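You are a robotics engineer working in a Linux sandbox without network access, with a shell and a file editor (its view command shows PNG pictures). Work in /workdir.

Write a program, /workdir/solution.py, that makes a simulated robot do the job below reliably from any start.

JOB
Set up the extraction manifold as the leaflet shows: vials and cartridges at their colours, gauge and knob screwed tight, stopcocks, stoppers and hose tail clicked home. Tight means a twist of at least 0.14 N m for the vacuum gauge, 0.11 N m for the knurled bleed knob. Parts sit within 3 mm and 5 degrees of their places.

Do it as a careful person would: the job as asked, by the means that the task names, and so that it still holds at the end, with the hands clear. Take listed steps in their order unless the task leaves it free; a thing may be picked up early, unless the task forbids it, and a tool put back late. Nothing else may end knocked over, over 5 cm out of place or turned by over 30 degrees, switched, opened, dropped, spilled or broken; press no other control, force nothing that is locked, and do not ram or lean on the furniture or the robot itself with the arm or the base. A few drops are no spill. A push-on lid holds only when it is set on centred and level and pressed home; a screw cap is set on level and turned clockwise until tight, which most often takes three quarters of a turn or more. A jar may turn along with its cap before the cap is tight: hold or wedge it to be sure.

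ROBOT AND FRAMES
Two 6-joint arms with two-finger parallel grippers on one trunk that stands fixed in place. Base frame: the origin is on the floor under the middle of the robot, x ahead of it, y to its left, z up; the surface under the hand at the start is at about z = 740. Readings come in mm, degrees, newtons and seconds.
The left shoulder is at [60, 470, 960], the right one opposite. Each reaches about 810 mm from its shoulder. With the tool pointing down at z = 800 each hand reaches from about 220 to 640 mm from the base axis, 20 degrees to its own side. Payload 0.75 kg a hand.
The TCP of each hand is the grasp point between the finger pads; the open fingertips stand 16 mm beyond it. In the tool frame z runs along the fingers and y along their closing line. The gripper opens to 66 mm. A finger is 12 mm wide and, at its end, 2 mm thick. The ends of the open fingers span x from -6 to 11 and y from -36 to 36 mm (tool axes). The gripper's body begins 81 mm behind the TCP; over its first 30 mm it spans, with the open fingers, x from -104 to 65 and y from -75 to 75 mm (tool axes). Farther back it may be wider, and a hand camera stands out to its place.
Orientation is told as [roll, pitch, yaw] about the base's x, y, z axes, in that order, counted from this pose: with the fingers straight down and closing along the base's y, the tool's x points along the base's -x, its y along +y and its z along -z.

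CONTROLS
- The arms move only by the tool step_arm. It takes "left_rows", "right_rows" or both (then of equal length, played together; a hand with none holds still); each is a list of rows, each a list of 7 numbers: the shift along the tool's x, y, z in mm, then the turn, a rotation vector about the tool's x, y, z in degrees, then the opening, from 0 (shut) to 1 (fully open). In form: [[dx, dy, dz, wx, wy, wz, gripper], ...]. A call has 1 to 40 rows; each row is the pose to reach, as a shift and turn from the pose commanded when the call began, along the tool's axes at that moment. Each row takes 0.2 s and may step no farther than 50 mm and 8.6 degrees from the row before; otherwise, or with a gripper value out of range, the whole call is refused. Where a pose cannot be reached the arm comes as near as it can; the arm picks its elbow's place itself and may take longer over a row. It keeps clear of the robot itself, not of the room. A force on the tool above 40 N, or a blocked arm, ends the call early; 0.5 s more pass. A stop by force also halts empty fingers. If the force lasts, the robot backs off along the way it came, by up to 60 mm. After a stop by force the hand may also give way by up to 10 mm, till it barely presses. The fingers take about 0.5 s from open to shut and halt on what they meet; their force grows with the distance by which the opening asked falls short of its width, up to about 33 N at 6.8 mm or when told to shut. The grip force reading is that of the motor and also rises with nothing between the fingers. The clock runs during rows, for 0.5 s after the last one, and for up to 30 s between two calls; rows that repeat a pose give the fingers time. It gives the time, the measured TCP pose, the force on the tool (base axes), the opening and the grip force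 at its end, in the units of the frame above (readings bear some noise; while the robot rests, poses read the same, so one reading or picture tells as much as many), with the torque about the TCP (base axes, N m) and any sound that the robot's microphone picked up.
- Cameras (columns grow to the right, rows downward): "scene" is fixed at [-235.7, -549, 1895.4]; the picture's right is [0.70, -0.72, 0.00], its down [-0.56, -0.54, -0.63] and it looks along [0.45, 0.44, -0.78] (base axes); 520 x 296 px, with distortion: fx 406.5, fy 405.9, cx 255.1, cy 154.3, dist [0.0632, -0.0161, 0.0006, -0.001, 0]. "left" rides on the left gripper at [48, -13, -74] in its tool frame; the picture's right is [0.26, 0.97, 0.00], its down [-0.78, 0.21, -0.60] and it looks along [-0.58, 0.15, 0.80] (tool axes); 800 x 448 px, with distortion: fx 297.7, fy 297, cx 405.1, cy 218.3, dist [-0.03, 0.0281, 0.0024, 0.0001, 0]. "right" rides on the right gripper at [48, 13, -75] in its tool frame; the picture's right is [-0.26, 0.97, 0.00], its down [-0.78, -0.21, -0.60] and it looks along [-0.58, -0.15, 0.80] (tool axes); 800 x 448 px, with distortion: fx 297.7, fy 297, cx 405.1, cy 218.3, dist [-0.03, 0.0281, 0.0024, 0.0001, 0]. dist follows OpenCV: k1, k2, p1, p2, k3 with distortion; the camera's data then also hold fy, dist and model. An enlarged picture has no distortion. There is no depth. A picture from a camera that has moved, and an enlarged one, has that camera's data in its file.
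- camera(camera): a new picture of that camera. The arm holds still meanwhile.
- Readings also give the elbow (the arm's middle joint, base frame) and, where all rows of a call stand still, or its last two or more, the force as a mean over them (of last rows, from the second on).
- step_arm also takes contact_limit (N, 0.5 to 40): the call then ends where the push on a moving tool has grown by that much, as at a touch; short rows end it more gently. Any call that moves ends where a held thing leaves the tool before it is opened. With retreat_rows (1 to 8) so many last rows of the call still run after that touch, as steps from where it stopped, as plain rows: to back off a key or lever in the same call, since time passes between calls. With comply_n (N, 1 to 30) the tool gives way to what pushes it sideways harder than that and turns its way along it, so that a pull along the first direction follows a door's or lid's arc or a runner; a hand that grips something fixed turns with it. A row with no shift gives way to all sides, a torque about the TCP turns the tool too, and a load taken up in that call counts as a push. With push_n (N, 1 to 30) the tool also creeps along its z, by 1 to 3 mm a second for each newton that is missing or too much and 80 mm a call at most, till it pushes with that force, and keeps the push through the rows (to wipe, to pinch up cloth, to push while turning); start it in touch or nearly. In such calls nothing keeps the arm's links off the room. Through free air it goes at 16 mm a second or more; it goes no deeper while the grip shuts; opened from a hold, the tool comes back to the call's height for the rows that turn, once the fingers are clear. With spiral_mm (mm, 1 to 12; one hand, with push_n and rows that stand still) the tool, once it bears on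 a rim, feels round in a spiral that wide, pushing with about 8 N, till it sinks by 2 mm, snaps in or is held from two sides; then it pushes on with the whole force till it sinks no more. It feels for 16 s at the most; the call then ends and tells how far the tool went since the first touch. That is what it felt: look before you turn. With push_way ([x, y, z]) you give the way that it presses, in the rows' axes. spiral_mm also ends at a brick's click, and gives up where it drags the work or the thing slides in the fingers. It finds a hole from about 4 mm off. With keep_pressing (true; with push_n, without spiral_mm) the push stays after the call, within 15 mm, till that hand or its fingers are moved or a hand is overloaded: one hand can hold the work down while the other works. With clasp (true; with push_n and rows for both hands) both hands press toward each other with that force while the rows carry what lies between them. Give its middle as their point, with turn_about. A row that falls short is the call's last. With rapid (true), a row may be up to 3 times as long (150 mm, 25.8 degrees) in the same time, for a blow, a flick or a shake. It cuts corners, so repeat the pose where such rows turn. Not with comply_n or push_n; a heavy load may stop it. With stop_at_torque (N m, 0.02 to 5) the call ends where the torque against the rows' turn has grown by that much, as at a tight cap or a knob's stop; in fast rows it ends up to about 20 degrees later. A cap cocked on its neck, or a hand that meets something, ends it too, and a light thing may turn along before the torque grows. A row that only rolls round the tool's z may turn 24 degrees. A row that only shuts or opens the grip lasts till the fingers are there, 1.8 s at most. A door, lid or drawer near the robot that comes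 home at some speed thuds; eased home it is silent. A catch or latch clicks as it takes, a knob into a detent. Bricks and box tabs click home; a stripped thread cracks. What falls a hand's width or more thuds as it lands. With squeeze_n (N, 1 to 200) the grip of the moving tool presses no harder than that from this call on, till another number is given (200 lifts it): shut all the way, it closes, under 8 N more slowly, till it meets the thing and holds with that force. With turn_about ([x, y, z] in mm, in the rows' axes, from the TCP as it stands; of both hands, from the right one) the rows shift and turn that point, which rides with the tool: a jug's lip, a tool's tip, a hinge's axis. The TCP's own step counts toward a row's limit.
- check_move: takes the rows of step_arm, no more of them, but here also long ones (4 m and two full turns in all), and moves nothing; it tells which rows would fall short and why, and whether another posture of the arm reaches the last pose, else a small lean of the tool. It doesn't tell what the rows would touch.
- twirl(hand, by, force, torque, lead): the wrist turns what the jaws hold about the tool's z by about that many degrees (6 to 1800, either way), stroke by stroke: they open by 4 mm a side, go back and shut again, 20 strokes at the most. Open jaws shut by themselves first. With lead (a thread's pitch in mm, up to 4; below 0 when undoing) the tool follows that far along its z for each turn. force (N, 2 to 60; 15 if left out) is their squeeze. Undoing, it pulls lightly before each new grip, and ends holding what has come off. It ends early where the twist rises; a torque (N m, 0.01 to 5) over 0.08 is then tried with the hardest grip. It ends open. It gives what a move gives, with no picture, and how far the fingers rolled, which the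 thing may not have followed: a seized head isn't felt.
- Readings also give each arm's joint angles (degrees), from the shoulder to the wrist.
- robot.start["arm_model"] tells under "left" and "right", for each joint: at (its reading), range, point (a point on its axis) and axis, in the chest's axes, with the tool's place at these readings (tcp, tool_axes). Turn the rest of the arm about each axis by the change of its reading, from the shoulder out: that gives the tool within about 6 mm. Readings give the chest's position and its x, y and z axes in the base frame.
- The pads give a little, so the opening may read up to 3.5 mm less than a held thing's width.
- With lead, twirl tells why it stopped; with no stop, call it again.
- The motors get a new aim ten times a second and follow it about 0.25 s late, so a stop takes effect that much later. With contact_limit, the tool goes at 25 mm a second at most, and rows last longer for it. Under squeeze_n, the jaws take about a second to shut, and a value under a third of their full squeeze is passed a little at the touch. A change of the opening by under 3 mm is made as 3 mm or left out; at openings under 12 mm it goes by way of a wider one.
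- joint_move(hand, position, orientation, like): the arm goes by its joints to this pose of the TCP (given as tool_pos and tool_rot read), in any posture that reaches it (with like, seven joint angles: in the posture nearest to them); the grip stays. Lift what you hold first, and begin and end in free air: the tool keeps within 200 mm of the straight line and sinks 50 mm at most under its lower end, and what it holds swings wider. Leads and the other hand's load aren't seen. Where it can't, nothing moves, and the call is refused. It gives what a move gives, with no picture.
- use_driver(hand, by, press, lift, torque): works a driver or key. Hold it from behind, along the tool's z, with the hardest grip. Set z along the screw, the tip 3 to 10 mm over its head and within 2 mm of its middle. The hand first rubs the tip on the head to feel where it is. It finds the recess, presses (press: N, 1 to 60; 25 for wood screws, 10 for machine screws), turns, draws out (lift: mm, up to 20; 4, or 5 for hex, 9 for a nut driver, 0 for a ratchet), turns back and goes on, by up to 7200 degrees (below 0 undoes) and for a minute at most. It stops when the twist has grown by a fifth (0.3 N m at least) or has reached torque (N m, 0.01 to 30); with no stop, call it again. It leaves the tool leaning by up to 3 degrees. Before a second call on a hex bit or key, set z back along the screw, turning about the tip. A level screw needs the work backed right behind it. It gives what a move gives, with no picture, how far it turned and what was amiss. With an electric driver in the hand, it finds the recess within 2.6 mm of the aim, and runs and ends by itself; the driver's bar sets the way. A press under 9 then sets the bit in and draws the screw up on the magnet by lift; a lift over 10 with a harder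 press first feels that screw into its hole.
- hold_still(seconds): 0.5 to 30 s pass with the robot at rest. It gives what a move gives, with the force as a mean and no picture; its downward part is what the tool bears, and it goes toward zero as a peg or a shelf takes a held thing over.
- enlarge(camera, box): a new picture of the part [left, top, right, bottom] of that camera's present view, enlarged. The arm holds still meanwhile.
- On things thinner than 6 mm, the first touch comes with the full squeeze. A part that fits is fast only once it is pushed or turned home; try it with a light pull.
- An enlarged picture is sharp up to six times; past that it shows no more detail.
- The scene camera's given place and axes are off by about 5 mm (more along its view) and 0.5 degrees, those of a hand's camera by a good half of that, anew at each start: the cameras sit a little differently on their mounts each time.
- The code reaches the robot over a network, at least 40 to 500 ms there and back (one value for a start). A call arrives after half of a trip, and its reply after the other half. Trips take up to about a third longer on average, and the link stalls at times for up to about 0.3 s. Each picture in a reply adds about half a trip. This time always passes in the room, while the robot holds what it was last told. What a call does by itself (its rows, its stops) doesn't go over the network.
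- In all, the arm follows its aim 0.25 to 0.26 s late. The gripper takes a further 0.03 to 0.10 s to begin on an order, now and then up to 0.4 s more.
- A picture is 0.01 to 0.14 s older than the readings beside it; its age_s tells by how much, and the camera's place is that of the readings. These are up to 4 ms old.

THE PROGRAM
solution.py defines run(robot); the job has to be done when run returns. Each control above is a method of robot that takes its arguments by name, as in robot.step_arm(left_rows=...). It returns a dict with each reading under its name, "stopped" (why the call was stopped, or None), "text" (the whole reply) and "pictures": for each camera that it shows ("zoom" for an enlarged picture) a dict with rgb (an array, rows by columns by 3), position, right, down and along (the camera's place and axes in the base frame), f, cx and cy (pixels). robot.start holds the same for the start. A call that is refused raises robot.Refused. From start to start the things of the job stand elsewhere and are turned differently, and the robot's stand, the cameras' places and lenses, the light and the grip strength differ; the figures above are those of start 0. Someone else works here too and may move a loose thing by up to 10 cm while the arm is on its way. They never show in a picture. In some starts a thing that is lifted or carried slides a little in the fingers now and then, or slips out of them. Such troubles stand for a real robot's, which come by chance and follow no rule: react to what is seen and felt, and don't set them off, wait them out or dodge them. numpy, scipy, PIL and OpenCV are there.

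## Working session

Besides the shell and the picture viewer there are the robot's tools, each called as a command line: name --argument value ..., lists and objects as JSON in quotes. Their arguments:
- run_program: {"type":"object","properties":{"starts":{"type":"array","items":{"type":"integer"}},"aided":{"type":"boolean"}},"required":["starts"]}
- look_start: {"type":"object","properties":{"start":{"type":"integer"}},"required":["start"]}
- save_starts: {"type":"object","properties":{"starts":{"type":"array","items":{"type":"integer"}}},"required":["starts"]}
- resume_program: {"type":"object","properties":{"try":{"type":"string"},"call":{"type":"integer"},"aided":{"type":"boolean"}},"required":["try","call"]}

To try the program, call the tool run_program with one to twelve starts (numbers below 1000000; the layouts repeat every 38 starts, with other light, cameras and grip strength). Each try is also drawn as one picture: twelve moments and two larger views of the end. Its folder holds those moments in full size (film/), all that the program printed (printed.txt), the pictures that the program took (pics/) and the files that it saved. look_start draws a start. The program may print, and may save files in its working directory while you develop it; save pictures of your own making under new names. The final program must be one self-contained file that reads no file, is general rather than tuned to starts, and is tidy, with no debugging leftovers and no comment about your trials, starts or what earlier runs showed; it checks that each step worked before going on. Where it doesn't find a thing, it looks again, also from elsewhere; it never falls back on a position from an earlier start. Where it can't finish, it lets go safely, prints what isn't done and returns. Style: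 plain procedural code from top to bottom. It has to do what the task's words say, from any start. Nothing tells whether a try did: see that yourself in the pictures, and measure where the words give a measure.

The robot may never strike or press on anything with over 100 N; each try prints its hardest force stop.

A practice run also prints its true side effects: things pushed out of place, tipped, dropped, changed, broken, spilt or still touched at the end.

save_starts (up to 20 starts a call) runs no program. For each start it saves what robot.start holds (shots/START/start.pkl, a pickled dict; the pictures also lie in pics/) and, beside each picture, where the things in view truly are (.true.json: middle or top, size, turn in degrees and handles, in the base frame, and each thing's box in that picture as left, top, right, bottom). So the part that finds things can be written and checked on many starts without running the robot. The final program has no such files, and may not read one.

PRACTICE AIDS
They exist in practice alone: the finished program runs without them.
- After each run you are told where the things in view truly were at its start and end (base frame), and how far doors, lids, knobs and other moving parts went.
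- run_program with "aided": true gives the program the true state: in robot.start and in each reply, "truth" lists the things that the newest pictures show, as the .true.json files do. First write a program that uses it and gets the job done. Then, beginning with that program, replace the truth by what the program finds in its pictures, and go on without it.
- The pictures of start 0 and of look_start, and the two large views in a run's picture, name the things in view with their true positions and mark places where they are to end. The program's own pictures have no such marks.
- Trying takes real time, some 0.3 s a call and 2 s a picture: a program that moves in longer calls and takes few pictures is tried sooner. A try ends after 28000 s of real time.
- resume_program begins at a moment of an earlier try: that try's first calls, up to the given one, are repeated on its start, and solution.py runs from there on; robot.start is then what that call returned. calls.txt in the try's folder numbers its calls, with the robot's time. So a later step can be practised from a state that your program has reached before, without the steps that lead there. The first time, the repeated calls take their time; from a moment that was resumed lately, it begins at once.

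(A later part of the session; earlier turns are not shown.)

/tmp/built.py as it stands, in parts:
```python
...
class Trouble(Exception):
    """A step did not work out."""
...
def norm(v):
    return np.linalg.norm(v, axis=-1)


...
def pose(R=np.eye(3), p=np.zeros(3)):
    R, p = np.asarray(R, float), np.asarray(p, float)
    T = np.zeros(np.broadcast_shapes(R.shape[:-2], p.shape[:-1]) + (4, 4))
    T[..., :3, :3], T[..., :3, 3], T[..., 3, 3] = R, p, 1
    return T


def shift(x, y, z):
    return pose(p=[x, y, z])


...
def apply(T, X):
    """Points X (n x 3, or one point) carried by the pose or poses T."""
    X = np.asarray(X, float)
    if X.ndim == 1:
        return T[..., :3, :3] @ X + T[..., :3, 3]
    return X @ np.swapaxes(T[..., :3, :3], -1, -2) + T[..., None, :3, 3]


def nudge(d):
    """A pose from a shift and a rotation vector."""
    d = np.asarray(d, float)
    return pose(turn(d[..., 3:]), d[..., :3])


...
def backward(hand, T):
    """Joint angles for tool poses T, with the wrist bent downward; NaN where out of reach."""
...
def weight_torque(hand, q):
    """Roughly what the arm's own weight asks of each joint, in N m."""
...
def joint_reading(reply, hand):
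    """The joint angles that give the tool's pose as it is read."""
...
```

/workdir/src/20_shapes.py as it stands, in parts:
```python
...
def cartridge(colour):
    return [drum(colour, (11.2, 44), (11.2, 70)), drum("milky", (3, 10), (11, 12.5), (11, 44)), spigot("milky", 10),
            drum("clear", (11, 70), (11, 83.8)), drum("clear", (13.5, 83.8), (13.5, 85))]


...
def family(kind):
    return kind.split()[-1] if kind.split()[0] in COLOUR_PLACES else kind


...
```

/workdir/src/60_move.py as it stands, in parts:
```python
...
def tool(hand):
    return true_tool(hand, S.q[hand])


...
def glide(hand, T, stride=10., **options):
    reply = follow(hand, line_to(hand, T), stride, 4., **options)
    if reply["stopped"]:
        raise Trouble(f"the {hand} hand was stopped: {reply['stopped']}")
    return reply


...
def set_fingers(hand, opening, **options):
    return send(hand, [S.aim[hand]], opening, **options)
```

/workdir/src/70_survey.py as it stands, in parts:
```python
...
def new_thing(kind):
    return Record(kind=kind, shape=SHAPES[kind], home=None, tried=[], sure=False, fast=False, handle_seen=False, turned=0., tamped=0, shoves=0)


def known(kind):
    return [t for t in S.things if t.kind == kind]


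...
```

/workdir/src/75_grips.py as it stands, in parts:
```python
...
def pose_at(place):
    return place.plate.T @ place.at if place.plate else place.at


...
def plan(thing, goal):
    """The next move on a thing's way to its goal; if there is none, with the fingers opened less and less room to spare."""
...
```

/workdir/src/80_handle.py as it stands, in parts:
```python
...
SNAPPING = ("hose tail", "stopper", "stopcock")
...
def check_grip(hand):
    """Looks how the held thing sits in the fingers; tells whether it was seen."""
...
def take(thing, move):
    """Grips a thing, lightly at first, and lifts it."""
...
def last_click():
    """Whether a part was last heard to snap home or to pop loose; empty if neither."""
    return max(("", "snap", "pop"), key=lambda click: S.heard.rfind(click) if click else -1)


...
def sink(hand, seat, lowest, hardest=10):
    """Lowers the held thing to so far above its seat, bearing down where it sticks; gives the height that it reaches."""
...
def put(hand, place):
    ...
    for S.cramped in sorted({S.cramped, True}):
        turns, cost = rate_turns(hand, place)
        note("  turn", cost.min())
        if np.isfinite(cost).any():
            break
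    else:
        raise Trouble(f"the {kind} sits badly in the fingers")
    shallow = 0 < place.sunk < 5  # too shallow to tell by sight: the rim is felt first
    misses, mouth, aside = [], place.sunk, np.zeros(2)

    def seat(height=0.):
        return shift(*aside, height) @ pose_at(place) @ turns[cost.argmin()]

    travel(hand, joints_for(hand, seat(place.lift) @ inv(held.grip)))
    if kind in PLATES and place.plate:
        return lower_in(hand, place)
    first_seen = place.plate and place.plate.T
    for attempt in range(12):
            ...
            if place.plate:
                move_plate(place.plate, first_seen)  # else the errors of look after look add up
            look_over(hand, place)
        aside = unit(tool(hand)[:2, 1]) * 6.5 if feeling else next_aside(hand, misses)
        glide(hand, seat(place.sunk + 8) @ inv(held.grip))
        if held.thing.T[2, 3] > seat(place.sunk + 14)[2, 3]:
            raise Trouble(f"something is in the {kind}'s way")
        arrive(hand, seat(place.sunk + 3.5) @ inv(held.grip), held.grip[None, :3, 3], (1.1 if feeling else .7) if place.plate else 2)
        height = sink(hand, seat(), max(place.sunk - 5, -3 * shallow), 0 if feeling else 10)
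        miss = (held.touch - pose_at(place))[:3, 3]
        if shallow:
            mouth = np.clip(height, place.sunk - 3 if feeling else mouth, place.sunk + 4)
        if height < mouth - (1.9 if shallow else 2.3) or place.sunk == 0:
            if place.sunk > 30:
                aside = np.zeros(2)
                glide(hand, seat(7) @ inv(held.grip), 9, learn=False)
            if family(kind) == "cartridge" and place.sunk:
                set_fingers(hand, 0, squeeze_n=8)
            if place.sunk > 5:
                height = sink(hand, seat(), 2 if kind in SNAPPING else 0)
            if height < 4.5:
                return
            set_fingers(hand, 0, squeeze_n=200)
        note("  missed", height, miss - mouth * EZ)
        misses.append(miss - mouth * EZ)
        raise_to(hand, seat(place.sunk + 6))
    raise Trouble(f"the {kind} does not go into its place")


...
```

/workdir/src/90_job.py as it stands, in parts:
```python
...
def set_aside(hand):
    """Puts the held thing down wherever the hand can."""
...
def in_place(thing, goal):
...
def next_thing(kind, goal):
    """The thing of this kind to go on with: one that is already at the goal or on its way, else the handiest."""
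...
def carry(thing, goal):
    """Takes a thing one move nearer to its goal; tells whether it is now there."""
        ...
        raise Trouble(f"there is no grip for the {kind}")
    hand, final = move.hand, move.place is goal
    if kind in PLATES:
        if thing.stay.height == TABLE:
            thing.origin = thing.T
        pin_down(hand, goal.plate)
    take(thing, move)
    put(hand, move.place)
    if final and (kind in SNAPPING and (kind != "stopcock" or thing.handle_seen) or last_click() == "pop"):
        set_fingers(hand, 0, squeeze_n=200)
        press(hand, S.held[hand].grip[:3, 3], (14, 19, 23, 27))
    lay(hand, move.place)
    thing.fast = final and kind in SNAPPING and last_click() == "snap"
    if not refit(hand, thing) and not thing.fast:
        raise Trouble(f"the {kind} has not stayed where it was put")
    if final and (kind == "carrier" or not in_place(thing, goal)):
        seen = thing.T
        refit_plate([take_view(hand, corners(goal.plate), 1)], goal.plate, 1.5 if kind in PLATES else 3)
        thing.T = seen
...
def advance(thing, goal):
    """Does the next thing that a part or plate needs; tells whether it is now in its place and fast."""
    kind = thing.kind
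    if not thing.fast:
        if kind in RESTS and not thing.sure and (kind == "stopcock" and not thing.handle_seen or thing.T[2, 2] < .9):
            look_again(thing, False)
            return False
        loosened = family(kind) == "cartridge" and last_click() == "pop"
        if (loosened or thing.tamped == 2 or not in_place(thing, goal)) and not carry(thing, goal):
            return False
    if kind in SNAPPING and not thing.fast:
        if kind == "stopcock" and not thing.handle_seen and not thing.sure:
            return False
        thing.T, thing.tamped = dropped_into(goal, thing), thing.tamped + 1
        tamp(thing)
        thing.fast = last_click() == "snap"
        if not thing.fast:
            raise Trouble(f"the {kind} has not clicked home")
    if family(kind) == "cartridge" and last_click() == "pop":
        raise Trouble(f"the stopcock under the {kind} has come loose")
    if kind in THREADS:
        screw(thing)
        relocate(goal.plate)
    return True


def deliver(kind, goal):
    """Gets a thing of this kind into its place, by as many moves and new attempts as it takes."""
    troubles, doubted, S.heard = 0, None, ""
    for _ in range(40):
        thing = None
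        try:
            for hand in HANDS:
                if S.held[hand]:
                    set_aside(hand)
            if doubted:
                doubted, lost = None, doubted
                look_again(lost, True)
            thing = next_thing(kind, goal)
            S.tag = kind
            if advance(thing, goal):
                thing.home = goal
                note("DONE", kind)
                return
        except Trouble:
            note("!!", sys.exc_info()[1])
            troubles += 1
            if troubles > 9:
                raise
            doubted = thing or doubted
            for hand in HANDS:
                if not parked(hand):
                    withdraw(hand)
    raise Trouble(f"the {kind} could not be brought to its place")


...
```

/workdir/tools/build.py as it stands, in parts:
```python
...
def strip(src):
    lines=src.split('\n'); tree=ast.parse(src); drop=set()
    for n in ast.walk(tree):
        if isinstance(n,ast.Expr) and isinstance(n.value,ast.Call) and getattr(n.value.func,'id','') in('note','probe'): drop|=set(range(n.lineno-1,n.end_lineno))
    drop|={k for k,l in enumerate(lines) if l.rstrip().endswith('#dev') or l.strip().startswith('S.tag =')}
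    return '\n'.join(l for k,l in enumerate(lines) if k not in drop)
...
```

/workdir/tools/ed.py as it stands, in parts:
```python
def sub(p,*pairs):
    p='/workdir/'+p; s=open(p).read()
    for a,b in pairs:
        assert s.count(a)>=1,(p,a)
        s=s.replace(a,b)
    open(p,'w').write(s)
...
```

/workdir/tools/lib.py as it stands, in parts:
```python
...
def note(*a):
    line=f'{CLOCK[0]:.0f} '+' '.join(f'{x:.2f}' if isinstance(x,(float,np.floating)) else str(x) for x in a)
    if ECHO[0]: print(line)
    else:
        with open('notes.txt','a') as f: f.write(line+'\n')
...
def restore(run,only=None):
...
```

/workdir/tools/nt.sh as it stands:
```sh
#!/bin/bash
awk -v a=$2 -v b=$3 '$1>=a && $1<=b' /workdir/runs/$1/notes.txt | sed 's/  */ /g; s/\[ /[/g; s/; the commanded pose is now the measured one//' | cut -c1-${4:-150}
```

```bash
cd /workdir; for f in $(grep -l "heard: .*pop" runs/02[3-9]*/notes.txt); do echo "== $f"; grep -n -B7 -A3 "heard: .*pop" $f | sed 's/  */ /g; s/\[ /[/g' | cut -d- -f2- | cut -c1-110 | grep -v -e plate -e handle | head -14; done 2>&1 | head -150
```

```text
== runs/023_start0/notes.txt
1145 off stopcock [0.32 0.18 1.94 0. -0.1 -4.1 ]
1145 plan stopcock left tilt 10 height 34.50 grip 1.47 take 2.21 total 3.04 direct 3.04 False
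1150 refit stopcock 0.85 0.85 129 [0.06 -0.2 -0.03] [-0.76 -0.74 0.93] [0.01 -0.01 1. 871.73]
1156 arrive [-0.36 0.13 1.01]
1158 closed 10.90 of 11.90 12.30
1159 closed 10.60 of 11.90 29.00
488:1161 >> 584 step_arm heard: pop
1161 grip stopcock 0 0.79 154 [1.33 -0.54 0.13] [0.79 0.98 -1.24]
1161 turn 0.79
-
1184 off stopcock [-0.32 0.48 0.04 -0.57 -0.87 3.1 ]
1184 DONE stopcock
1188 refit stopcock 0.77 0.77 101 [0.13 0.18 0.18] [0.78 0.75 -2.34] [0. 0. 1. 871.29]
1193 arrive [0.2 -1.43 0.31]
== runs/023_start14/notes.txt
578 arrive [-0.7 -0.51 -0.02]
580 arrive [-0.88 -0.22 -0.31]
582 arrive [1.35 -0. 0.78]
584 arrive [-0.83 0.2 -0.21]
586 sink 0 [-0.09 0.26 9.31] [1.2, -1.6, 14.9] 20.50
588 sink 0 [0.7 0.71 8.57] [0.9, 0.5, 9.9] 20.50
229:589 >> 262 step_arm heard: pop
589 sink 5 [-1.68 0.98 3.51] [0.5, 1.0, 1.7] 20.50
591 sink 0 [0.56 1.07 0.52] [1.9, -0.5, 7.8] 20.50
597 refit yellow cartridge 0.90 0.90 218 [0.64 1.5 -0.01] [0.48 -0.04 -0.27] [0. 0.01 1. 897.85]
== runs/023_start8/notes.txt
940 closed 20.50 of 22.70 30.70
943 grip green cartridge 0 0.52 122 [-0.79 -0.13 -0.41] [0.96 -0.44 -0.34]
943 turn 0.51
946 grip green cartridge 0 0.67 124 [-0.52 0.26 -0.48] [-0.22 -0.98 -1.63]
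950 arrive [0.73 -1.48 0.91]
952 arrive [0.29 0.34 0.89]
425:954 >> 529 step_arm heard: pop
954 sink 0 [-0.09 0.3 4.98] [2.0, -1.2, 4.7] 20.50
955 sink 0 [1.59 -0.73 1.82] [5.8, -4.9, 10.5] 20.50
956 sink 5 [1.58 -0.62 1.62] [3.6, -2.8, 13.5] 20.50
-
1039 turn 0.69
1044 grip yellow cartridge 0 0.73 125 [0.13 0.34 -0.4 ] [-0.27 -0.24 0.4 ]
1048 arrive [0.64 -0.29 0.25]
== runs/029_start19/notes.txt
2414 arrive [0.58 1.08 0.23]
2416 arrive [0.51 -0.9 0.54]
2418 arrive [0.38 1.26 -0.35]
2419 arrive [-1.53 0.36 -0.66]
2421 sink 0 [-0.63 -0.72 9.18] [0.0, -1.4, 8.0] 20.20
2422 sink 0 [0.6 -1.84 8.7 ] [-2.1, 2.4, 12.6] 20.20
839:2424 >> 1217 step_arm heard: pop
2424 sink 5 [-2.36 1.75 0.63] [-4.7, 0.5, 0.0] 20.40
2428 press 14 [0.95 -0.8 -0.81] [-1.3, -1.6, 17.9] 20.40
2429 >> 1221 step_arm heard: snap
== runs/029_start23/notes.txt
2299 grip green cartridge 0 0.69 130 [0.4 -0.06 -0.22] [-0.03 0.37 -0.07]
2304 arrive [1.56 -1.1 3.55]
2306 arrive [2.27 0.08 0.95]
2308 arrive [1.39 -0.46 0.94]
2309 arrive [1.42 -1.03 0.85]
2311 sink 0 [0.05 0.61 8.47] [2.8, -1.6, 8.0] 20.50
838:2312 >> 1164 step_arm heard: pop
2312 sink 0 [-1.93 1.24 1.96] [2.2, -1.0, 6.4] 20.50
2315 sink 0 [-0.34 -0.16 1.16] [0.9, -1.6, 11.9] 20.90
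2317 sink 5 [-0.48 0.3 0.46] [-0.3, 1.2, 11.1] 21.20
== runs/029_start25/notes.txt
2220 arrive [1.17 -0.67 0.14]
2222 arrive [1.3 -0.51 -0.76]
2224 arrive [0.31 1.55 0.26]
2226 arrive [1.86 -2.82 -0.5 ]
2228 sink 0 [-0.46 0.19 10.61] [0.9, -1.1, 4.8] 20.70
2229 sink 0 [0.89 0.19 9.09] [1.0, -0.3, 7.8] 20.70
663:2231 >> 1002 step_arm heard: pop
2231 sink 5 [-1.38 0.88 3.46] [0.6, 1.5, 4.5] 20.70
2234 sink 0 [0.95 -0.35 2.13] [-0.3, -0.7, 8.2] 21.10
2236 sink 5 [1.14 0.1 1.75] [-1.4, 2.2, 11.7] 21.10
```

```bash
cd /workdir; tools/nt.sh 029_start23 0 4000 170 | grep -e 'off stopcock' -e DONE -e pop | grep -B1 -e 'DONE stopcock' -e pop; cat runs/029_start23/printed.txt | tail -5
```

```text
1758 off stopcock [1.29 -0.42 -0.26 -1.24 0.62 -1.23]
1758 DONE stopcock
--
1870 off stopcock [-0.66 0.3 0.06 -0.54 -0.08 0.42]
1870 DONE stopcock
--
1926 off stopcock [-0.07 0.33 0.2 -0.85 0.02 0.37]
1926 DONE stopcock
--
2056 off stopcock [0.26 -0.01 0.1 -0.53 -0.08 -0.73]
2056 DONE stopcock
--
2272 DONE yellow cartridge
2312 >> 1164 step_arm heard: pop
STOP there is no grip for the blue cartridge ['blue cartridge']
cpu 146 calls 1228 MB 288
```

```bash
cd /workdir; cat > /tmp/st.py <<'E'
import re,glob,numpy as np
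rows=[]
for f in sorted(glob.glob('/workdir/runs/02[5-9]_*/notes.txt')):
    cur=None
    for l in open(f):
        w=l.split()
        if len(w)<2: continue
        if w[1]=='plan':
            cur=None
            if 'cartridge' in l and l.strip().endswith('False'):
                cur=dict(f=f.split('/')[3],t=w[0],hand=w[4],tilt=w[6],arr=[],sink=[],pop=False,closed=False); rows.append(cur)
        elif cur is not None:
            v=[float(x) for x in re.findall(r'-?\d+\.?\d*',l.split(w[1],1)[1])]
            if w[1]=='turn': cur['closed']=True
            if w[1]=='arrive' and cur['closed']: cur['arr'].append(v)
            if w[1]=='sink': cur['sink'].append(v[:4])
            if 'pop' in l: cur['pop']=True
print(len(rows))
for r in rows:
    if not r['sink']: continue
    s=np.array(r['sink']); ins=s[s[:,3]<7.5]
    if not len(ins): continue
    dev=np.linalg.norm(ins[:,1:3]-ins[-1,1:3],axis=1).max()
    print(r['f'],r['t'],r['hand'][0],r['tilt'],len(r['arr']),'POP' if r['pop'] else '', 'dev %.1f'%dev,' '.join('%d:(%.1f,%.1f,%.1f)'%tuple(x) for x in s[-6:]))
E
python /tmp/st.py | awk 'NR==1 || /POP/ || NR%3==0' | cut -c1-170
```

```text
49
027_start10 2248 l 10 4  dev 1.4 0:(1.9,-0.7,9.6) 0:(1.7,-0.6,7.6) 5:(0.5,0.1,1.6) 0:(1.8,-0.1,0.6)
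027_start11 2208 r -70 4  dev 0.5 0:(-0.1,-0.7,3.7) 0:(-0.1,-0.6,1.8) 5:(-0.2,-0.2,0.8)
027_start11 2450 l 60 3  dev 0.3 0:(0.2,-0.5,9.3) 5:(0.1,-0.1,9.3) 10:(0.1,0.0,9.2) 0:(0.0,0.4,8.4) 0:(0.5,1.2,4.6) 0:(0.2,1.2,-0.4)
027_start9 2131 l 10 2  dev 0.2 0:(0.1,0.0,8.4) 0:(0.2,-0.3,4.8) 0:(-0.0,-0.4,0.4)
028_start16 2158 l 40 1  dev 1.2 0:(-0.6,1.2,10.5) 0:(-0.8,0.4,6.2) 0:(-1.0,0.5,4.3) 0:(-0.4,0.5,1.4) 5:(-0.0,0.5,1.2) 10:(0.2,0.6,-5.8)
028_start16 2316 r 40 4  dev 0.0 0:(0.5,0.6,9.3) 0:(0.5,0.9,9.0) 5:(-0.6,-0.0,0.4)
028_start6 2367 r 40 1  dev 0.0 0:(-0.5,-0.3,9.6) 0:(-0.1,0.9,7.8) 5:(-0.7,-0.2,0.6)
029_start18 2377 r 10 1  dev 0.6 0:(0.3,-0.0,7.1) 0:(0.4,0.2,3.5) 0:(-0.1,0.8,1.4) 5:(-0.1,0.3,0.4)
029_start19 2054 r 40 3  dev 1.4 0:(1.0,1.1,9.4) 0:(0.8,0.8,4.5) 0:(1.4,2.1,1.6) 5:(1.1,1.4,1.4) 10:(0.8,0.9,-3.6)
029_start19 2366 l 30 4 POP dev 0.0 0:(-0.6,-0.7,9.2) 0:(0.6,-1.8,8.7) 5:(-2.4,1.8,0.6)
029_start22 2161 l -40 2  dev 0.0 0:(-0.8,0.3,9.0) 0:(-0.3,0.1,4.8) 0:(-0.3,0.2,0.7)
029_start23 2194 l 10 8  dev 0.7 0:(-0.5,1.5,10.0) 5:(-0.5,1.6,10.0) 10:(-0.6,1.6,9.9) 0:(-0.5,0.8,4.1) 0:(0.1,1.1,-0.7)
029_start23 2272 l 30 4 POP dev 1.7 0:(0.1,0.6,8.5) 0:(-1.9,1.2,2.0) 0:(-0.3,-0.2,1.2) 5:(-0.5,0.3,0.5)
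029_start25 2183 l 60 4 POP dev 1.7 0:(-0.5,0.2,10.6) 0:(0.9,0.2,9.1) 5:(-1.4,0.9,3.5) 0:(0.9,-0.3,2.1) 5:(1.1,0.1,1.8) 10:(0.2,0.2,-0.2)
029_start30 2269 l 40 3  dev 1.7 0:(0.5,-0.5,9.7) 0:(0.6,-0.4,5.0) 0:(0.6,-0.4,2.1) 5:(0.8,-0.3,2.0) 10:(-0.8,0.1,-3.5)
029_start30 2646 l 40 6  dev 0.4 0:(-1.1,-0.5,9.8) 0:(-0.7,-0.6,5.4) 0:(-0.5,-0.3,0.9) 0:(-0.4,-0.4,0.8) 5:(-0.4,-0.5,0.8) 10:(-0.5,-0.2,-3.1)
029_start40 2120 l 70 4  dev 0.2 0:(-0.8,0.2,9.0) 0:(-0.2,0.8,3.4) 0:(-0.3,1.0,0.2)
```

```bash
cd /workdir; cat tools/live.py; cat tools/lib.py | head -60; python - <<'E'
import pickle
L=pickle.load(open('/workdir/runs/029_start23/log.pkl','rb'))
print(type(L), L.keys() if isinstance(L,dict) else len(L))
E
```

```text
"""dev harness for live experiments"""
import sys; sys.path.insert(0,'/workdir/tools')
from lib import *
import lib, resource
LIMIT=[5000]; LOG=[]; ECHO[0]=False
class Rec:
    def __init__(s,robot): s.r=robot; s.start=robot.start; s.Refused=robot.Refused
    def __getattr__(s,k):
        def f(**kw):
            t=time.time(); r=getattr(s.r,k)(**kw)
            LOG.append((k,kw,{a:b for a,b in r.items() if a!='pictures'},time.time()-t)); CLOCK[0]=r.get('time_s',CLOCK[0])
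            x=' | '.join(l for l in r.get('text','').split('\n') if l and not l.startswith(('left_','right_','chest','truth','time_s','left joints allow','right joints allow','stops so far')))
            if CLOCK[0]>LIMIT[0]: raise RuntimeError('dev time limit')
            if x and k not in('camera','enlarge'): note('   >>',len(LOG),k,x[:400])
            return r
        return f
def save(**extra): pickle.dump(dict(log=LOG,**extra),open('log.pkl','wb'))
def extra_text(r): return ' | '.join(l for l in r['text'].split('\n') if not l.startswith(('left_','right_','chest','truth')))
ALL=[]
_take=take_view
def _logged(*a,**k):
    v=_take(*a,**k); v.n=len(ALL); v.tag=getattr(S,'tag',''); v.truth=LOG[-1][2].get('truth')
    d={a:b for a,b in v.__dict__.items() if a not in('rgb','hidden','maps','blank')}; os.makedirs('views',exist_ok=True); cv2.imwrite(f'views/{v.n}.png',np.dstack([v.rgb,v.blank]),[cv2.IMWRITE_PNG_COMPRESSION,1]); d['T']={id(t):(t.kind,t.T) for t in S.things}; d['held']=S.held[v.hand] and (S.held[v.hand].thing.kind,S.held[v.hand].grip); d['t']=CLOCK[0]; d['call']=len(LOG); ALL.append(d); return v
lib.take_view=take_view=_logged
def dump(**extra):
    st={k:v for k,v in S.__dict__.items() if k not in('robot','views','likeness')}
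    pickle.dump(dict(log=LOG,views=ALL,state=st,kept=[v.n for v in S.views],truth=S.robot.start.get('truth'),**extra),open('log.pkl','wb'))
def truth_of(name): return [o for o in S.robot.start['truth'] if name in o['name']]

def all_truth():
    T={}
    for r in [S.robot.start]+[l[2] for l in LOG]:
        for o in r.get('truth') or []: T[(o['name'],*o['centre'])]=o
    return list(T.values())
def guarded(fn):
    import traceback
    def run(robot):
        try: fn(Rec(robot))
        except Exception: print("".join(traceback.format_exc().splitlines(True)[-1:])); note(traceback.format_exc())
        print('cpu',round(time.process_time()),'calls',len(LOG),'MB',resource.getrusage(0).ru_maxrss//1000); dump()
    return run
def start_no(): return int(os.getcwd().split('start')[-1])
def warm(robot,run):
    begin(robot)
    st=pickle.load(open(f'/workdir/runs/{run}_start{start_no()}/log.pkl','rb'))['state']
    for k in('errors','things','sightings','calibrated','doubt','unknown','table_top'): setattr(S,k,st[k])
    for h in HANDS: learn_colours(h,st['gain'][h])
    for t in S.things: t.shape=SHAPES[t.kind] if t.kind in SHAPES else t.shape; t.tried=[]; t.home=None; t.sure=t.fast=t.handle_seen=False; t.turned=0.; t.tamped=0; t.shoves=0
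MOCK='/tmp/m_start' in os.getcwd()
def save_warm(name='W'):
    os.makedirs(f'/workdir/runs/{name}_start{start_no()}',exist_ok=True)
    pickle.dump(dict(state={k:v for k,v in S.__dict__.items() if k not in('robot','views','likeness')},views=[],kept=[],truth=None),open(f'/workdir/runs/{name}_start{start_no()}/log.pkl','wb'))
"""dev: load the src parts as one namespace"""
import glob, sys, pickle, time, json, os
os.environ.setdefault('OMP_NUM_THREADS','1'); os.environ.setdefault('OPENBLAS_NUM_THREADS','1')
import numpy as np, cv2
np.set_printoptions(precision=2,suppress=True,linewidth=190)
cv2.setNumThreads(1)
NOTES=[]; ECHO=[True]; CLOCK=[0]
def note(*a):
    line=f'{CLOCK[0]:.0f} '+' '.join(f'{x:.2f}' if isinstance(x,(float,np.floating)) else str(x) for x in a)
    if ECHO[0]: print(line)
    else:
        with open('notes.txt','a') as f: f.write(line+'\n')
for _f in sorted(glob.glob('/workdir/src/[0-9]*.py')): exec(compile(open(_f).read(),_f,'exec'),globals())
def overlay(view,T,shape,im=None,k=1,marks=True,reach=3):
    im=cv2.resize(view.rgb[...,::-1],None,fx=k,fy=k,interpolation=cv2.INTER_CUBIC) if im is None else im
    e=find_edges(view,T,shape,reach); uv=pixels(view,apply(T,e.X))
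    for p,t,w in zip(uv,e.target,e.weight):
        good=w>.4 and norm(p-t)<1+view.f/900
        cv2.circle(im,tuple(np.rint(((p+.5)*k-.5)*16).astype(int)),12,(0,255,0) if good else (255,0,255),-1,cv2.LINE_AA,4)
    return im
def crop(view,T,shape,im,k=1,m=15):
    uv=pixels(view,apply(T,np.vstack([p.points for p in shape])))*k
    a=np.maximum(uv.min(0)-m,0).astype(int); b=(uv.max(0)+m).astype(int)
    return im[a[1]:max(b[1],a[1]+1),a[0]:max(b[0],a[0]+1)]
def sheet(ims,cols,w,h,out='/workdir/v/m.png',labels=None):
    rows=(len(ims)+cols-1)//cols; o=np.zeros((rows*h,cols*w,3),np.uint8)
    for k,i in enumerate(ims):
        if i.size==0: continue
        s=min(w/i.shape[1],h/i.shape[0]); i=cv2.resize(i,(max(1,int(i.shape[1]*s)),max(1,int(i.shape[0]*s))),interpolation=cv2.INTER_AREA if s<1 else cv2.INTER_CUBIC)
        r,c=divmod(k,cols); o[r*h:r*h+i.shape[0],c*w:c*w+i.shape[1]]=i
        if labels: cv2.putText(o,str(labels[k]),(c*w+3,r*h+14),0,0.45,(0,255,255),1,cv2.LINE_AA)
    cv2.imwrite(out,o)
def load_run(run,names=None):
    import ana
    L=pickle.load(open(f'/workdir/runs/{run}/log.pkl','rb')); st=L[0][2]
    S.errors={h:np.zeros(15) for h in HANDS}; S.gain={h:np.ones(3) for h in HANDS}; S.sightings=[]; S.calibrated=False; S.likeness={}; S.shyness=.01
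    S.given_mount={h:inv(tool_reading(st,h))@picture_pose(st['pictures'][h]) for h in HANDS}
    V=[]
    for p in ana.pics(run):
        h=p['hand']
        if h=='scene': continue
        v=make_view(h,p,backward_near(h,picture_pose(p)@inv(S.given_mount[h]),joint_reading(p['rd'],h)),p['rd'][h+'_width']); v.name=p.get('name'); v.zoom=p['zoom']; v.truth=p.get('truth'); V.append(v)
    for h in HANDS:
        if any(v.hand==h for v in V): learn_colours(h,table_gain([v for v in V if v.hand==h]))
    return st,V
def grid_(l,w,n,m,at=(0,0)): return np.stack(np.meshgrid(np.linspace(-l/2,l/2,n),np.linspace(-w/2,w/2,m)),-1).reshape(-1,2)+at
def ring_(l,w,n,m,at=(0,0)):
    g=grid_(l,w,n,m); return g[(abs(g[:,0])>l/2-1)|(abs(g[:,1])>w/2-1)]+at
def tune(fn,x0,V,Ts,free_pose=True,reaches=(5,3,2),sig=3.,names=None):
    """shape dimensions from views; Ts: poses in the cameras' frames"""
    x=np.array(x0,float); x0=x.copy(); Ts=list(Ts); n=len(x)
    for reach in reaches:
        sh=fn(x); N=np.eye(n)/sig**2; g=(x0-x)/sig**2; res=[]; var=[fn(x+.05*d) for d in np.eye(n)]
        for k,v in enumerate(V):
            if free_pose: Ts[k]=fit_shape([v],[np.eye(4)],sh,Ts[k],spread(Ts[k],5,2),(reach,)).T
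            T=Ts[k]; e=find_edges(v,T,sh,reach)
            if len(e.X)<5: continue
            miss,Jp=edge_equations(v,T,e); uv=pixels(v,apply(T,e.X))
            def dist(p):
                H=cv2.convexHull(pixels(v,apply(T,p.points)).astype(np.float32)); return np.array([cv2.pointPolygonTest(H,(float(a),float(b)),True) for a,b in uv])
<class 'dict'> dict_keys(['log', 'views', 'state', 'kept', 'truth'])
```

```bash
cd /workdir; cat > tools/t_lurch.py <<'E'
import sys; sys.path.insert(0,'/workdir/tools')
from lib import *
def show(run,a,b):
    D=pickle.load(open(f'/workdir/runs/{run}/log.pkl','rb')); L=D['log']; restore(run,[]); 
    aim={}
    for i,(k,kw,r,_) in enumerate(L,1):
        for h in HANDS:
            if k=='joint_move' and kw['hand']==h:
                aim[h]=pose(Rotation.from_euler('xyz',kw['orientation'],degrees=True).as_matrix()@TOOL_DOWN,kw['position'])
            if k=='step_arm' and h+'_rows' in kw and h in aim:
                rows=np.array(kw[h+'_rows']); P=aim[h]@nudge(rows[:,:6]*[1,1,1,DEG,DEG,DEG]); aim[h]=P[-1]
                if a<=i<=b:
                    q=joint_reading(r,h); A=backward(h,P); d=(A[-2 if len(A)>1 else -1]-q)/DEG
                    print(i,h[0],len(rows),'q',((q-q0)/DEG).round(2) if i>a else q/DEG,'aim-q',d.round(2),r.get('heard') or '')
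                    if i==a: q0=q
    print('sag',lag(h,q)[0]/DEG)
if __name__=='__main__': show(sys.argv[1],int(sys.argv[2]),int(sys.argv[3]))
E
python tools/t_lurch.py 029_start23 1157 1167; python tools/t_lurch.py 029_start19 1209 1218;  python tools/t_lurch.py 029_start25 994 1004
```

```text
Traceback (most recent call last):
  File "/workdir/tools/t_lurch.py", line 17, in <module>
    if __name__=='__main__': show(sys.argv[1],int(sys.argv[2]),int(sys.argv[3]))
                             ~~~~^^^^^^^^^^^^^^^^^^^^^^^^^^^^^^^^^^^^^^^^^^^^^^^
  File "/workdir/tools/t_lurch.py", line 14, in show
    print(i,h[0],len(rows),'q',((q-q0)/DEG).round(2) if i>a else q/DEG,'aim-q',d.round(2),r.get('heard') or '')
                                   ^^
UnboundLocalError: cannot access local variable 'q0' where it is not associated with a value
Traceback (most recent call last):
  File "/workdir/tools/t_lurch.py", line 17, in <module>
    if __name__=='__main__': show(sys.argv[1],int(sys.argv[2]),int(sys.argv[3]))
                             ~~~~^^^^^^^^^^^^^^^^^^^^^^^^^^^^^^^^^^^^^^^^^^^^^^^
  File "/workdir/tools/t_lurch.py", line 14, in show
    print(i,h[0],len(rows),'q',((q-q0)/DEG).round(2) if i>a else q/DEG,'aim-q',d.round(2),r.get('heard') or '')
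                                   ^^
UnboundLocalError: cannot access local variable 'q0' where it is not associated with a value
Traceback (most recent call last):
  File "/workdir/tools/t_lurch.py", line 17, in <module>
    if __name__=='__main__': show(sys.argv[1],int(sys.argv[2]),int(sys.argv[3]))
                             ~~~~^^^^^^^^^^^^^^^^^^^^^^^^^^^^^^^^^^^^^^^^^^^^^^^
  File "/workdir/tools/t_lurch.py", line 14, in show
    print(i,h[0],len(rows),'q',((q-q0)/DEG).round(2) if i>a else q/DEG,'aim-q',d.round(2),r.get('heard') or '')
                                   ^^
UnboundLocalError: cannot access local variable 'q0' where it is not associated with a value
```

```bash
cd /workdir; cat > tools/t_lurch.py <<'E'
import sys; sys.path.insert(0,'/workdir/tools')
from lib import *
def show(run,a,b):
    D=pickle.load(open(f'/workdir/runs/{run}/log.pkl','rb')); L=D['log']; restore(run,[]); 
    aim={}; q0=None
    for i,(k,kw,r,_) in enumerate(L,1):
        for h in HANDS:
            if k=='joint_move' and kw['hand']==h:
                aim[h]=pose(Rotation.from_euler('xyz',kw['orientation'],degrees=True).as_matrix()@TOOL_DOWN,kw['position'])
            if k=='step_arm' and h+'_rows' in kw and h in aim:
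                rows=np.array(kw[h+'_rows']); P=aim[h]@nudge(rows[:,:6]*[1,1,1,DEG,DEG,DEG]); aim[h]=P[-1]
                if r['stopped']: del aim[h]
                if a<=i<=b:
                    q=joint_reading(r,h); A=backward(h,P); d=(A[-2 if len(A)>1 else -1]-q)/DEG
                    print(i,h[0],len(rows),'q',((q-q0)/DEG).round(2) if q0 is not None else q/DEG,'aim-q',d.round(2),r.get('heard') or '')
                    if q0 is None: q0=q; print('sag',(SAG*weight_torque(h,q))/DEG,'fr',(FRICTION+LOAD_FRICTION*abs(weight_torque(h,q)))/DEG)
if __name__=='__main__': show(sys.argv[1],int(sys.argv[2]),int(sys.argv[3]))
E
python tools/t_lurch.py 029_start23 1157 1167; python tools/t_lurch.py 029_start19 1209 1218;  python tools/t_lurch.py 029_start25 994 1004; grep -n "def begin" -A25 src/70_survey.py
```

```text
1158 l 5 q [-28.59  -0.57 118.22  -0.21  32.88   0.19] aim-q [ 0.01 -1.5  -0.27  0.24 -0.38  0.15] 
sag [ 0.   -0.94 -0.36 -0.   -0.11  0.  ] fr [0.17 0.97 0.51 0.12 0.22 0.18]
1159 l 5 q [-0.03  0.44  0.78  0.19 -1.28  0.41] aim-q [ 0.09  0.47 -0.58  0.07 -0.09  0.27] 
1160 l 6 q [-0.11  0.14  0.62 -0.12 -0.91  0.38] aim-q [ 0.24 -1.33 -1.44 -0.06  0.38 -0.09] 
1161 l 5 q [-0.05  0.19  0.6   0.06 -1.03  0.28] aim-q [ 0.25  0.61 -1.42  0.12 -0.18 -0.01] 
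1162 l 5 q [ 0.09  0.14  0.62 -0.19 -0.97  0.59] aim-q [ 0.14  0.71 -1.44  0.09  0.05  0.05] 
1163 l 4 q [ 0.08  0.47  1.41 -0.02 -2.82  0.6 ] aim-q [ 0.01  1.02 -0.61  0.08  0.45 -0.18] 
1164 l 4 q [ 0.02  1.01  1.96 -0.   -3.34  0.48] aim-q [ 0.06  0.79 -0.85  0.07  0.36 -0.06] pop
1165 l 1 q [-0.06  1.04  1.95 -0.03 -3.3   0.37] aim-q [ 0.14  0.77 -0.84  0.1   0.32  0.06] 
1166 l 4 q [ 0.02  1.25  2.02 -0.22 -4.11  0.58] aim-q [ 0.07  1.05 -0.43  0.28  0.14 -0.15] 
1167 l 4 q [ 0.03  1.31  2.07 -0.1  -4.1   0.49] aim-q [ 0.05  1.56 -0.39  0.16  0.54 -0.06] 
1210 l 6 q [-20.51 -13.97 132.44 -33.16  42.2   71.76] aim-q [ 0.23 -0.05  0.15 -0.39 -0.11  0.14] 
sag [ 0.   -0.65 -0.35 -0.2  -0.05 -0.01] fr [0.17 0.84 0.5  0.12 0.22 0.18]
1211 l 6 q [-0.08  0.36  0.67 -0.99 -1.09  1.29] aim-q [ 0.36  0.    0.   -0.06  0.08 -0.25] 
1212 l 5 q [ 0.1   0.33  0.63 -0.47 -0.9   0.74] aim-q [ 0.28 -0.78 -0.69 -0.33 -0.07  0.19] 
1213 l 5 q [-0.17  0.32  0.57 -0.79 -1.07  0.91] aim-q [ 0.03 -0.77 -0.7  -0.19  0.14  0.01] 
1214 l 5 q [-0.02  0.31  0.57 -0.75 -1.41  0.95] aim-q [ 0.37 -0.77 -0.72 -0.14  0.43 -0.01] 
1215 l 4 q [ 0.02  0.8   1.17 -1.66 -1.79  2.12] aim-q [ 0.18  0.06 -0.09  0.13  0.09 -0.35] 
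1216 l 4 q [ 0.13  0.91  1.42 -2.72 -2.38  3.11] aim-q [ 0.06  0.49  0.18  0.48 -0.17 -0.41] 
1217 l 4 q [ 0.2   1.86  1.67 -1.69 -2.17  2.42] aim-q [-0.01 -0.36 -0.3   0.33  0.38 -0.47] pop
1218 l 1 q [ 0.2   1.85  1.64 -1.55 -2.1   2.26] aim-q [-0.01 -0.35 -0.27  0.18  0.31 -0.31] 
995 l 5 q [ -60.16   11.31  116.22   62.42   74.41 -128.21] aim-q [ 0.68 -1.66  0.27  0.72 -0.75 -0.4 ] 
sag [ 0.   -1.   -0.28  0.36  0.1   0.  ] fr [0.17 1.   0.43 0.12 0.22 0.18]
996 l 6 q [ 0.1   0.56  0.55  0.11 -0.69 -0.72] aim-q [ 0.61  0.46  0.12  0.89 -0.6  -0.56] 
997 l 5 q [ 0.04  0.36  0.67  0.2  -0.71 -1.02] aim-q [ 0.67 -1.52  0.04  0.87 -0.73 -0.39] 
998 l 5 q [ 0.09  0.6   0.39  0.2  -1.07 -0.69] aim-q [ 0.62  0.37 -0.79  0.87 -0.52  0.12] 
999 l 5 q [ 0.08  0.46  0.77  0.18 -0.27 -1.03] aim-q [ 0.63 -1.53 -0.11  0.89 -0.15 -0.36] 
1000 l 4 q [ 0.08  0.85  0.89  0.58 -1.14 -1.73] aim-q [ 0.45  0.58 -0.05  0.69 -0.81 -0.37] 
1001 l 4 q [ 0.12  1.22  0.98  1.1  -1.26 -2.28] aim-q [ 0.42  0.63  0.05  0.33 -0.98 -0.39] 
1002 l 4 q [ 0.16  1.73  1.08  0.35 -1.52 -2.35] aim-q [ 0.38  0.3  -0.1   0.26 -0.65  0.19] pop
1003 l 1 q [ 0.15  1.73  1.18  0.42 -1.62 -2.33] aim-q [ 0.39  0.31 -0.2   0.19 -0.55  0.17] 
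1004 l 4 q [ 0.19  2.03  1.26  1.25 -2.02 -3.01] aim-q [ 0.35  0.59  0.11  0.48 -0.73 -0.68] 
241:def begin(robot):
242-    start = robot.start
243-    S.__dict__.clear()
244-    S.robot, S.random = robot, np.random.default_rng(1)
245-    S.q, S.width, S.aim, S.gain, S.likeness = {}, {}, {}, {}, {}
246-    S.trim = {h: np.zeros((2, 6)) for h in HANDS}
247-    S.errors = {h: np.zeros(len(ARM_SLACK)) for h in HANDS}
248-    S.held, S.load = dict.fromkeys(HANDS), dict.fromkeys(HANDS, 0.)
249-    S.adrift, S.heard, S.cramped = dict.fromkeys(HANDS, True), "", False
250-    S.things, S.views, S.sightings, S.calibrated, S.grips = [], [], [], False, {}
251-    S.unknown = [Record(T=np.eye(4), shape=[block(700, 2000, 0, 875, (540, 0)), block(300, 1000, 0, 1025, (740, 150))])]
252-    S.slid = np.eye(4)
253-    take_readings(start)
254-    S.opening = dict.fromkeys(HANDS, FULL_OPENING)
255-    S.given_mount = {h: inv(tool_reading(start, h)) @ picture_pose(start["pictures"][h]) for h in HANDS}
256-    S.lens = {h: Record(f=start["pictures"][h]["f"], centre=np.array([start["pictures"][h][c] for c in ("cx", "cy")])) for h in HANDS}
257-    for hand in HANDS:
258-        resync(hand)
259-    for hand in HANDS:
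260-        park(hand)
```

```bash
cd /workdir; cat tools/t_slip.py | head -30; grep -n "def restore" -A22 tools/lib.py; cat tools/ed.py
```

```text
import sys; sys.path.insert(0,'/workdir/tools')
from lib import *
for f in sorted(glob.glob('/workdir/runs/0[2-9]*/notes.txt')):
    run=f.split('/')[3]
    if run<sys.argv[1] or 'left the tool' not in open(f).read(): continue
    L=open(f).read().split('\n'); log=pickle.load(open(f.replace('notes.txt','log.pkl'),'rb'))['log']
    for i,l in enumerate(L):
        if '>>' in l and 'left the tool' in l:
            n=int(l.split('>>')[1].split()[0]); k,kw,r,_=log[n-1]; h='left' if 'left_rows' in kw else 'right'; row=int(l.split('in row')[1].split()[0])
            plan=next(x for x in L[i::-1] if ' plan ' in x); rows=np.array(kw[h+'_rows']); d=np.diff(np.vstack([np.zeros(7),rows]),axis=0)
            prev=next(x[2] for x in log[n-2::-1] if h+'_tool_pos' in x[2])
            print(run,' '.join(plan.split()[2:8]),'row',row,'/',len(rows),'mm',norm(d[max(row-3,0):row,:3]).round(),'deg',norm(d[max(row-3,0):row,3:6]).round(),'from',np.round(prev[h+'_tool_pos']),'to',np.round(r[h+'_tool_pos']),'w',prev[h+'_width'],r[h+'_width'],'dt',round(r['time_s']-prev['time_s'],1),r.get('heard'))
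73:def restore(run,only=None):
74-    D=pickle.load(open(f'/workdir/runs/{run}/log.pkl','rb')); S.__dict__.clear(); S.__dict__.update(D['state']); S.likeness={}
75-    for h in S.gain: learn_colours(h,S.gain[h])
76-    V=[]
77-    for d in D['views']:
78-        v=Record(**{k:x for k,x in d.items() if k not in('png','blank')}); v.maps={}; V.append(v)
79-        if 'png' in d: v.rgb=cv2.imdecode(d['png'],1); v.blank=np.unpackbits(d['blank']).reshape(448,800); v.hidden=finger_mask(v,(-1,1),3)
80-        elif only is None or v.n in only: im=cv2.imread(f'/workdir/runs/{run}/views/{v.n}.png',-1); v.rgb=im[...,:3].copy(); v.blank=im[...,3].copy(); v.hidden=finger_mask(v,(-1,1),3)
81-    S.views=[V[k] for k in D['kept']]
82-    for t in S.things: t.shape=SHAPES[t.kind] if t.kind in SHAPES else t.shape
83-    return D,V
84-def report_cal(free=True,rows=True):
85-    if free:
86-        for t in S.things:
87-            if t.kind in PLATES: t.stay.slack=spread(t.T,[100,100,10],[.1,.1,50])
88-    calibrate(8)
89-    for h in HANDS: print(h,S.errors[h]*np.r_[[57.3]*9,1,1,1,[57.3]*3])
90-    print({t.kind:np.round(t.stay.T[2,3]-t.stay.height,1).item() for t in S.things if t.kind in PLATES})
91-    for s in S.sightings:
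92-        if s.plate:
93-            m=gap(s.stay.T,true_tool(s.hand,s.q)@mount(s.hand)@s.seen); 
94-            if rows: print(s.hand,s.plate.kind,round(s.misfit,1),np.r_[s.stay.T[:3,:3]@m[:3],s.stay.T[:3,:3]@m[3:]/DEG],weight_torque(s.hand,s.q)[1:3])
95-    print('misfit',np.percentile([s.misfit for s in S.sightings],[50,80,100]))
def sub(p,*pairs):
    p='/workdir/'+p; s=open(p).read()
    for a,b in pairs:
        assert s.count(a)>=1,(p,a)
        s=s.replace(a,b)
    open(p,'w').write(s)
def swap(p,start,end,new):
    p='/workdir/'+p; s=open(p).read(); i=s.index(start); j=s.index(end,i+1) if end else len(s)
    open(p,'w').write(s[:i]+new+s[j:])
```

```bash
cd /workdir; cat > tools/t_axial.py <<'E'
import sys; sys.path.insert(0,'/workdir/tools')
from lib import *
import lib
ECHO[0]=False; lib.note=lambda *a:None
for run in sys.argv[1:]:
    D,V=restore(run,[])
    ns=[v.n for v,w in zip(V,V[1:]) if v.held and 'cartridge' in v.held[0] and w.held and v.f>w.f*1.2 and abs(v.T[[k for k,x in v.T.items() if x[0]=='cover'][0]][1][2,3]-831)<3][:5]
    D,V=restore(run,ns)
    for n in ns:
        v=V[n]; kind,grip=v.held; h=v.hand; S.q[h]=v.q
        lib.take_view=lambda *a,**k:v
        out=[]
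        for slide in (0,3,6,9):
            th=new_thing(kind); S.held[h]=Record(thing=th,grip=grip@shift(0,0,-slide)); th.T=tool(h)@S.held[h].grip
            ok=check_grip(h); out.append('%s%.1f'%('' if ok else 'X',gap(grip,S.held[h].grip)[2]))
        print(run,n,kind,'tilt',round(np.degrees(np.arctan2(-grip[0,2],-grip[2,2]))),'h',round(apply(inv(grip),PAD)[2]),out)
E
python tools/t_axial.py 029_start23 029_start25 029_start19 029_start30 029_start22
```

```text
029_start23 202 red cartridge tilt 31 h 23 ['-0.3', '-0.6', 'X-6.0', 'X-9.0']
029_start23 204 red cartridge tilt 30 h 23 ['0.2', '-0.4', '-0.2', 'X-9.0']
029_start25 218 green cartridge tilt 58 h 31 ['-0.0', '-0.1', '-0.1', '-0.1']
029_start25 224 yellow cartridge tilt 68 h 66 ['-0.0', '-0.3', '-0.1', '-0.1']
029_start25 230 red cartridge tilt 70 h 66 ['-0.0', '-0.1', '-0.1', '-0.1']
029_start19 210 green cartridge tilt -41 h 51 ['-0.9', '-1.2', '-1.4', '-2.2']
029_start19 212 green cartridge tilt -36 h 52 ['0.2', '0.0', '-0.3', '-0.9']
029_start19 214 green cartridge tilt -38 h 52 ['0.1', '0.2', '-0.9', '-7.8']
029_start19 221 yellow cartridge tilt -40 h 49 ['0.0', '-0.1', '-0.1', '-0.5']
029_start22 217 green cartridge tilt -39 h 50 ['-6.8', '-6.9', '-6.9', '-7.3']
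```

```bash
cd /workdir; cp -r src /tmp/src_029; python - <<'E'
import sys; sys.path.insert(0,'tools')
from ed import *
sub('src/80_handle.py',
("""    misses, mouth, aside = [], place.sunk, np.zeros(2)
""","""    gently = family(kind) == "cartridge" and place.sunk > 0  # a stiff hold on it would lever the stopcock loose
    misses, mouth, aside = [], place.sunk, np.zeros(2)
"""),
("""        height = sink(hand, seat(), max(place.sunk - 5, -3 * shallow), 0 if feeling else 10)
""","""        if gently:
            set_fingers(hand, 0, squeeze_n=10)
        height = sink(hand, seat(), max(place.sunk - 5, -3 * shallow), 0 if feeling else 5 if gently else 10)
"""),
("""            if family(kind) == "cartridge" and place.sunk:
                set_fingers(hand, 0, squeeze_n=8)
""",""),
("""            set_fingers(hand, 0, squeeze_n=200)
        note("  missed", height""","""        note("  missed", height"""))
sub('src/90_job.py',
("""    if final and (kind in SNAPPING and (kind != "stopcock" or thing.handle_seen) or last_click() == "pop"):
        set_fingers(hand, 0, squeeze_n=200)
""","""    if family(kind) == "cartridge" and last_click() == "pop":
        glide(hand, shift(0, 0, 25) @ tool(hand), 6, learn=False)
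        raise Trouble(f"the stopcock under the {kind} has come loose")
    if final and kind in SNAPPING and (kind != "stopcock" or thing.handle_seen):
"""),
("""        loosened = family(kind) == "cartridge" and last_click() == "pop"
        if (loosened or thing.tamped == 2 or not in_place(thing, goal)) and not carry(thing, goal):
""","""        if (thing.tamped == 2 or not in_place(thing, goal)) and not carry(thing, goal):
"""),
("""def deliver(kind, goal):""","""def mend_stopcock(cartridge, goal):
    \"\"\"Sets the stopcock anew that has come loose under a cartridge, after taking that off.\"\"\"
    move = norm((cartridge.T - pose_at(goal))[:3, 3]) < 15 and plan(cartridge, goal)
    if move:
        take(cartridge, move)
        set_aside(move.hand)
    stopcock = min(known("stopcock"), key=lambda t: norm((t.T - pose_at(goal))[:3, 3]))
    port, stopcock.home, stopcock.fast, stopcock.sure, stopcock.handle_seen = stopcock.home, None, False, False, False
    deliver("stopcock", port)
    S.heard = ""


def deliver(kind, goal):"""),
("""            thing = next_thing(kind, goal)
            S.tag = kind
""","""            thing = next_thing(kind, goal)
            S.tag = kind
            if family(kind) == "cartridge" and last_click() == "pop":
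                mend_stopcock(thing, goal)
"""))
E
grep -n "def new_thing" -A6 src/*.py; grep -n "def backward" -A32 src/10_maths.py; grep -n "def chain" -B12 -A22 src/10_maths.py
```

```text
src/70_survey.py:131:def new_thing(kind):
src/70_survey.py-132-    return Record(kind=kind, shape=SHAPES[kind], home=None, tried=[], sure=False, fast=False, handle_seen=False, turned=0., tamped=0, shoves=0)
src/70_survey.py-133-
src/70_survey.py-134-
src/70_survey.py-135-def known(kind):
src/70_survey.py-136-    return [t for t in S.things if t.kind == kind]
src/70_survey.py-137-
137:def backward(hand, T):
138-    """Joint angles for tool poses T, with the wrist bent downward; NaN where out of reach."""
139-    d = T[..., :3, 3] - HAND_LENGTH * T[..., :3, 2] - SHOULDER[hand]
140-    upper, skew = norm(UPPER_ARM), np.arctan2(UPPER_ARM[0], UPPER_ARM[2])
141-    c = (dot(d, d) - upper ** 2 - FOREARM ** 2) / (2 * upper * FOREARM)
142-    bend = np.arccos(np.where(abs(c) <= 1, c, np.nan))
143-    waist = np.arctan2(d[..., 1], d[..., 0])
144-    lean = (np.arctan2(np.hypot(d[..., 0], d[..., 1]), d[..., 2]) - skew
145-            - np.arctan2(FOREARM * np.sin(bend), upper + FOREARM * np.cos(bend)))
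146-    M = about(1, -(lean + bend + skew)) @ about(2, -waist) @ T[..., :3, :3]
147-    return np.stack([waist, lean, bend + skew, np.arctan2(M[..., 1, 2], M[..., 0, 2]),
148-                     np.arccos(np.clip(M[..., 2, 2], -1, 1)), np.arctan2(M[..., 2, 1], -M[..., 2, 0])], -1)
149-
150-
151-def weight_torque(hand, q):
152-    """Roughly what the arm's own weight asks of each joint, in N m."""
153-    points, axes, T = chain(hand, q)
154-    shoulder, elbow, wrist = points[..., 1, :], points[..., 2, :], points[..., 3, :]
155-    masses = ((.8, (shoulder + elbow) / 2, 2), (.6, .45 * elbow + .55 * wrist, 3),
156-              (.9, wrist + 80 * T[..., :3, 2] - 10 * T[..., :3, 0], 6))
157-    torque = 0
158-    for kg, centre, carriers in masses:
159-        lever = centre[..., None, :] - points
160-        moment = lever[..., 0] * axes[..., 1] - lever[..., 1] * axes[..., 0]
161-        torque = torque + kg * .00981 * moment * (np.arange(6) < carriers)
162-    return torque
101-# ------------------------------------------------------------------ the arms' geometry
102-
103-HANDS = ("left", "right")
104-OTHER = {"left": "right", "right": "left"}
105-SIDE = {"left": 1, "right": -1}
106-SHOULDER = {h: np.array([60., 470. * SIDE[h], 960.]) for h in HANDS}
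107-UPPER_ARM, FOREARM, HAND_LENGTH = np.array([59.55, 0, 300]), 300., 199.7
108-JOINT_AXES = (2, 1, 1, 2, 1, 2)
109-TOOL_DOWN = np.diag([-1., 1, -1])
110-FULL_OPENING = 66.
111-
112-
113:def chain(hand, q):
114-    """For joint angles q: a point on each joint's axis, the axes, and the tool's pose."""
115-    q = np.asarray(q, float)
116-    R, frames = np.eye(3), []
117-    for k, axis in enumerate(JOINT_AXES):
118-        R = R @ about(axis, q[..., k])
119-        frames.append(R)
120-    elbow = SHOULDER[hand] + frames[1] @ UPPER_ARM
121-    wrist = elbow + FOREARM * frames[2][..., 2]
122-    shoulder = SHOULDER[hand] + 0 * elbow
123-    points = np.stack([shoulder, shoulder, elbow, wrist, wrist, wrist], -2)
124-    axes = np.stack([F[..., axis] for F, axis in zip(frames, JOINT_AXES)], -2)
125-    return points, axes, pose(R, wrist + HAND_LENGTH * R[..., 2])
126-
127-
128-def forward(hand, q):
129-    return chain(hand, q)[2]
130-
131-
132-def jacobian(hand, q):
133-    points, axes, T = chain(hand, q)
134-    return np.vstack([np.cross(axes, T[:3, 3] - points).T, axes.T])
135-
```

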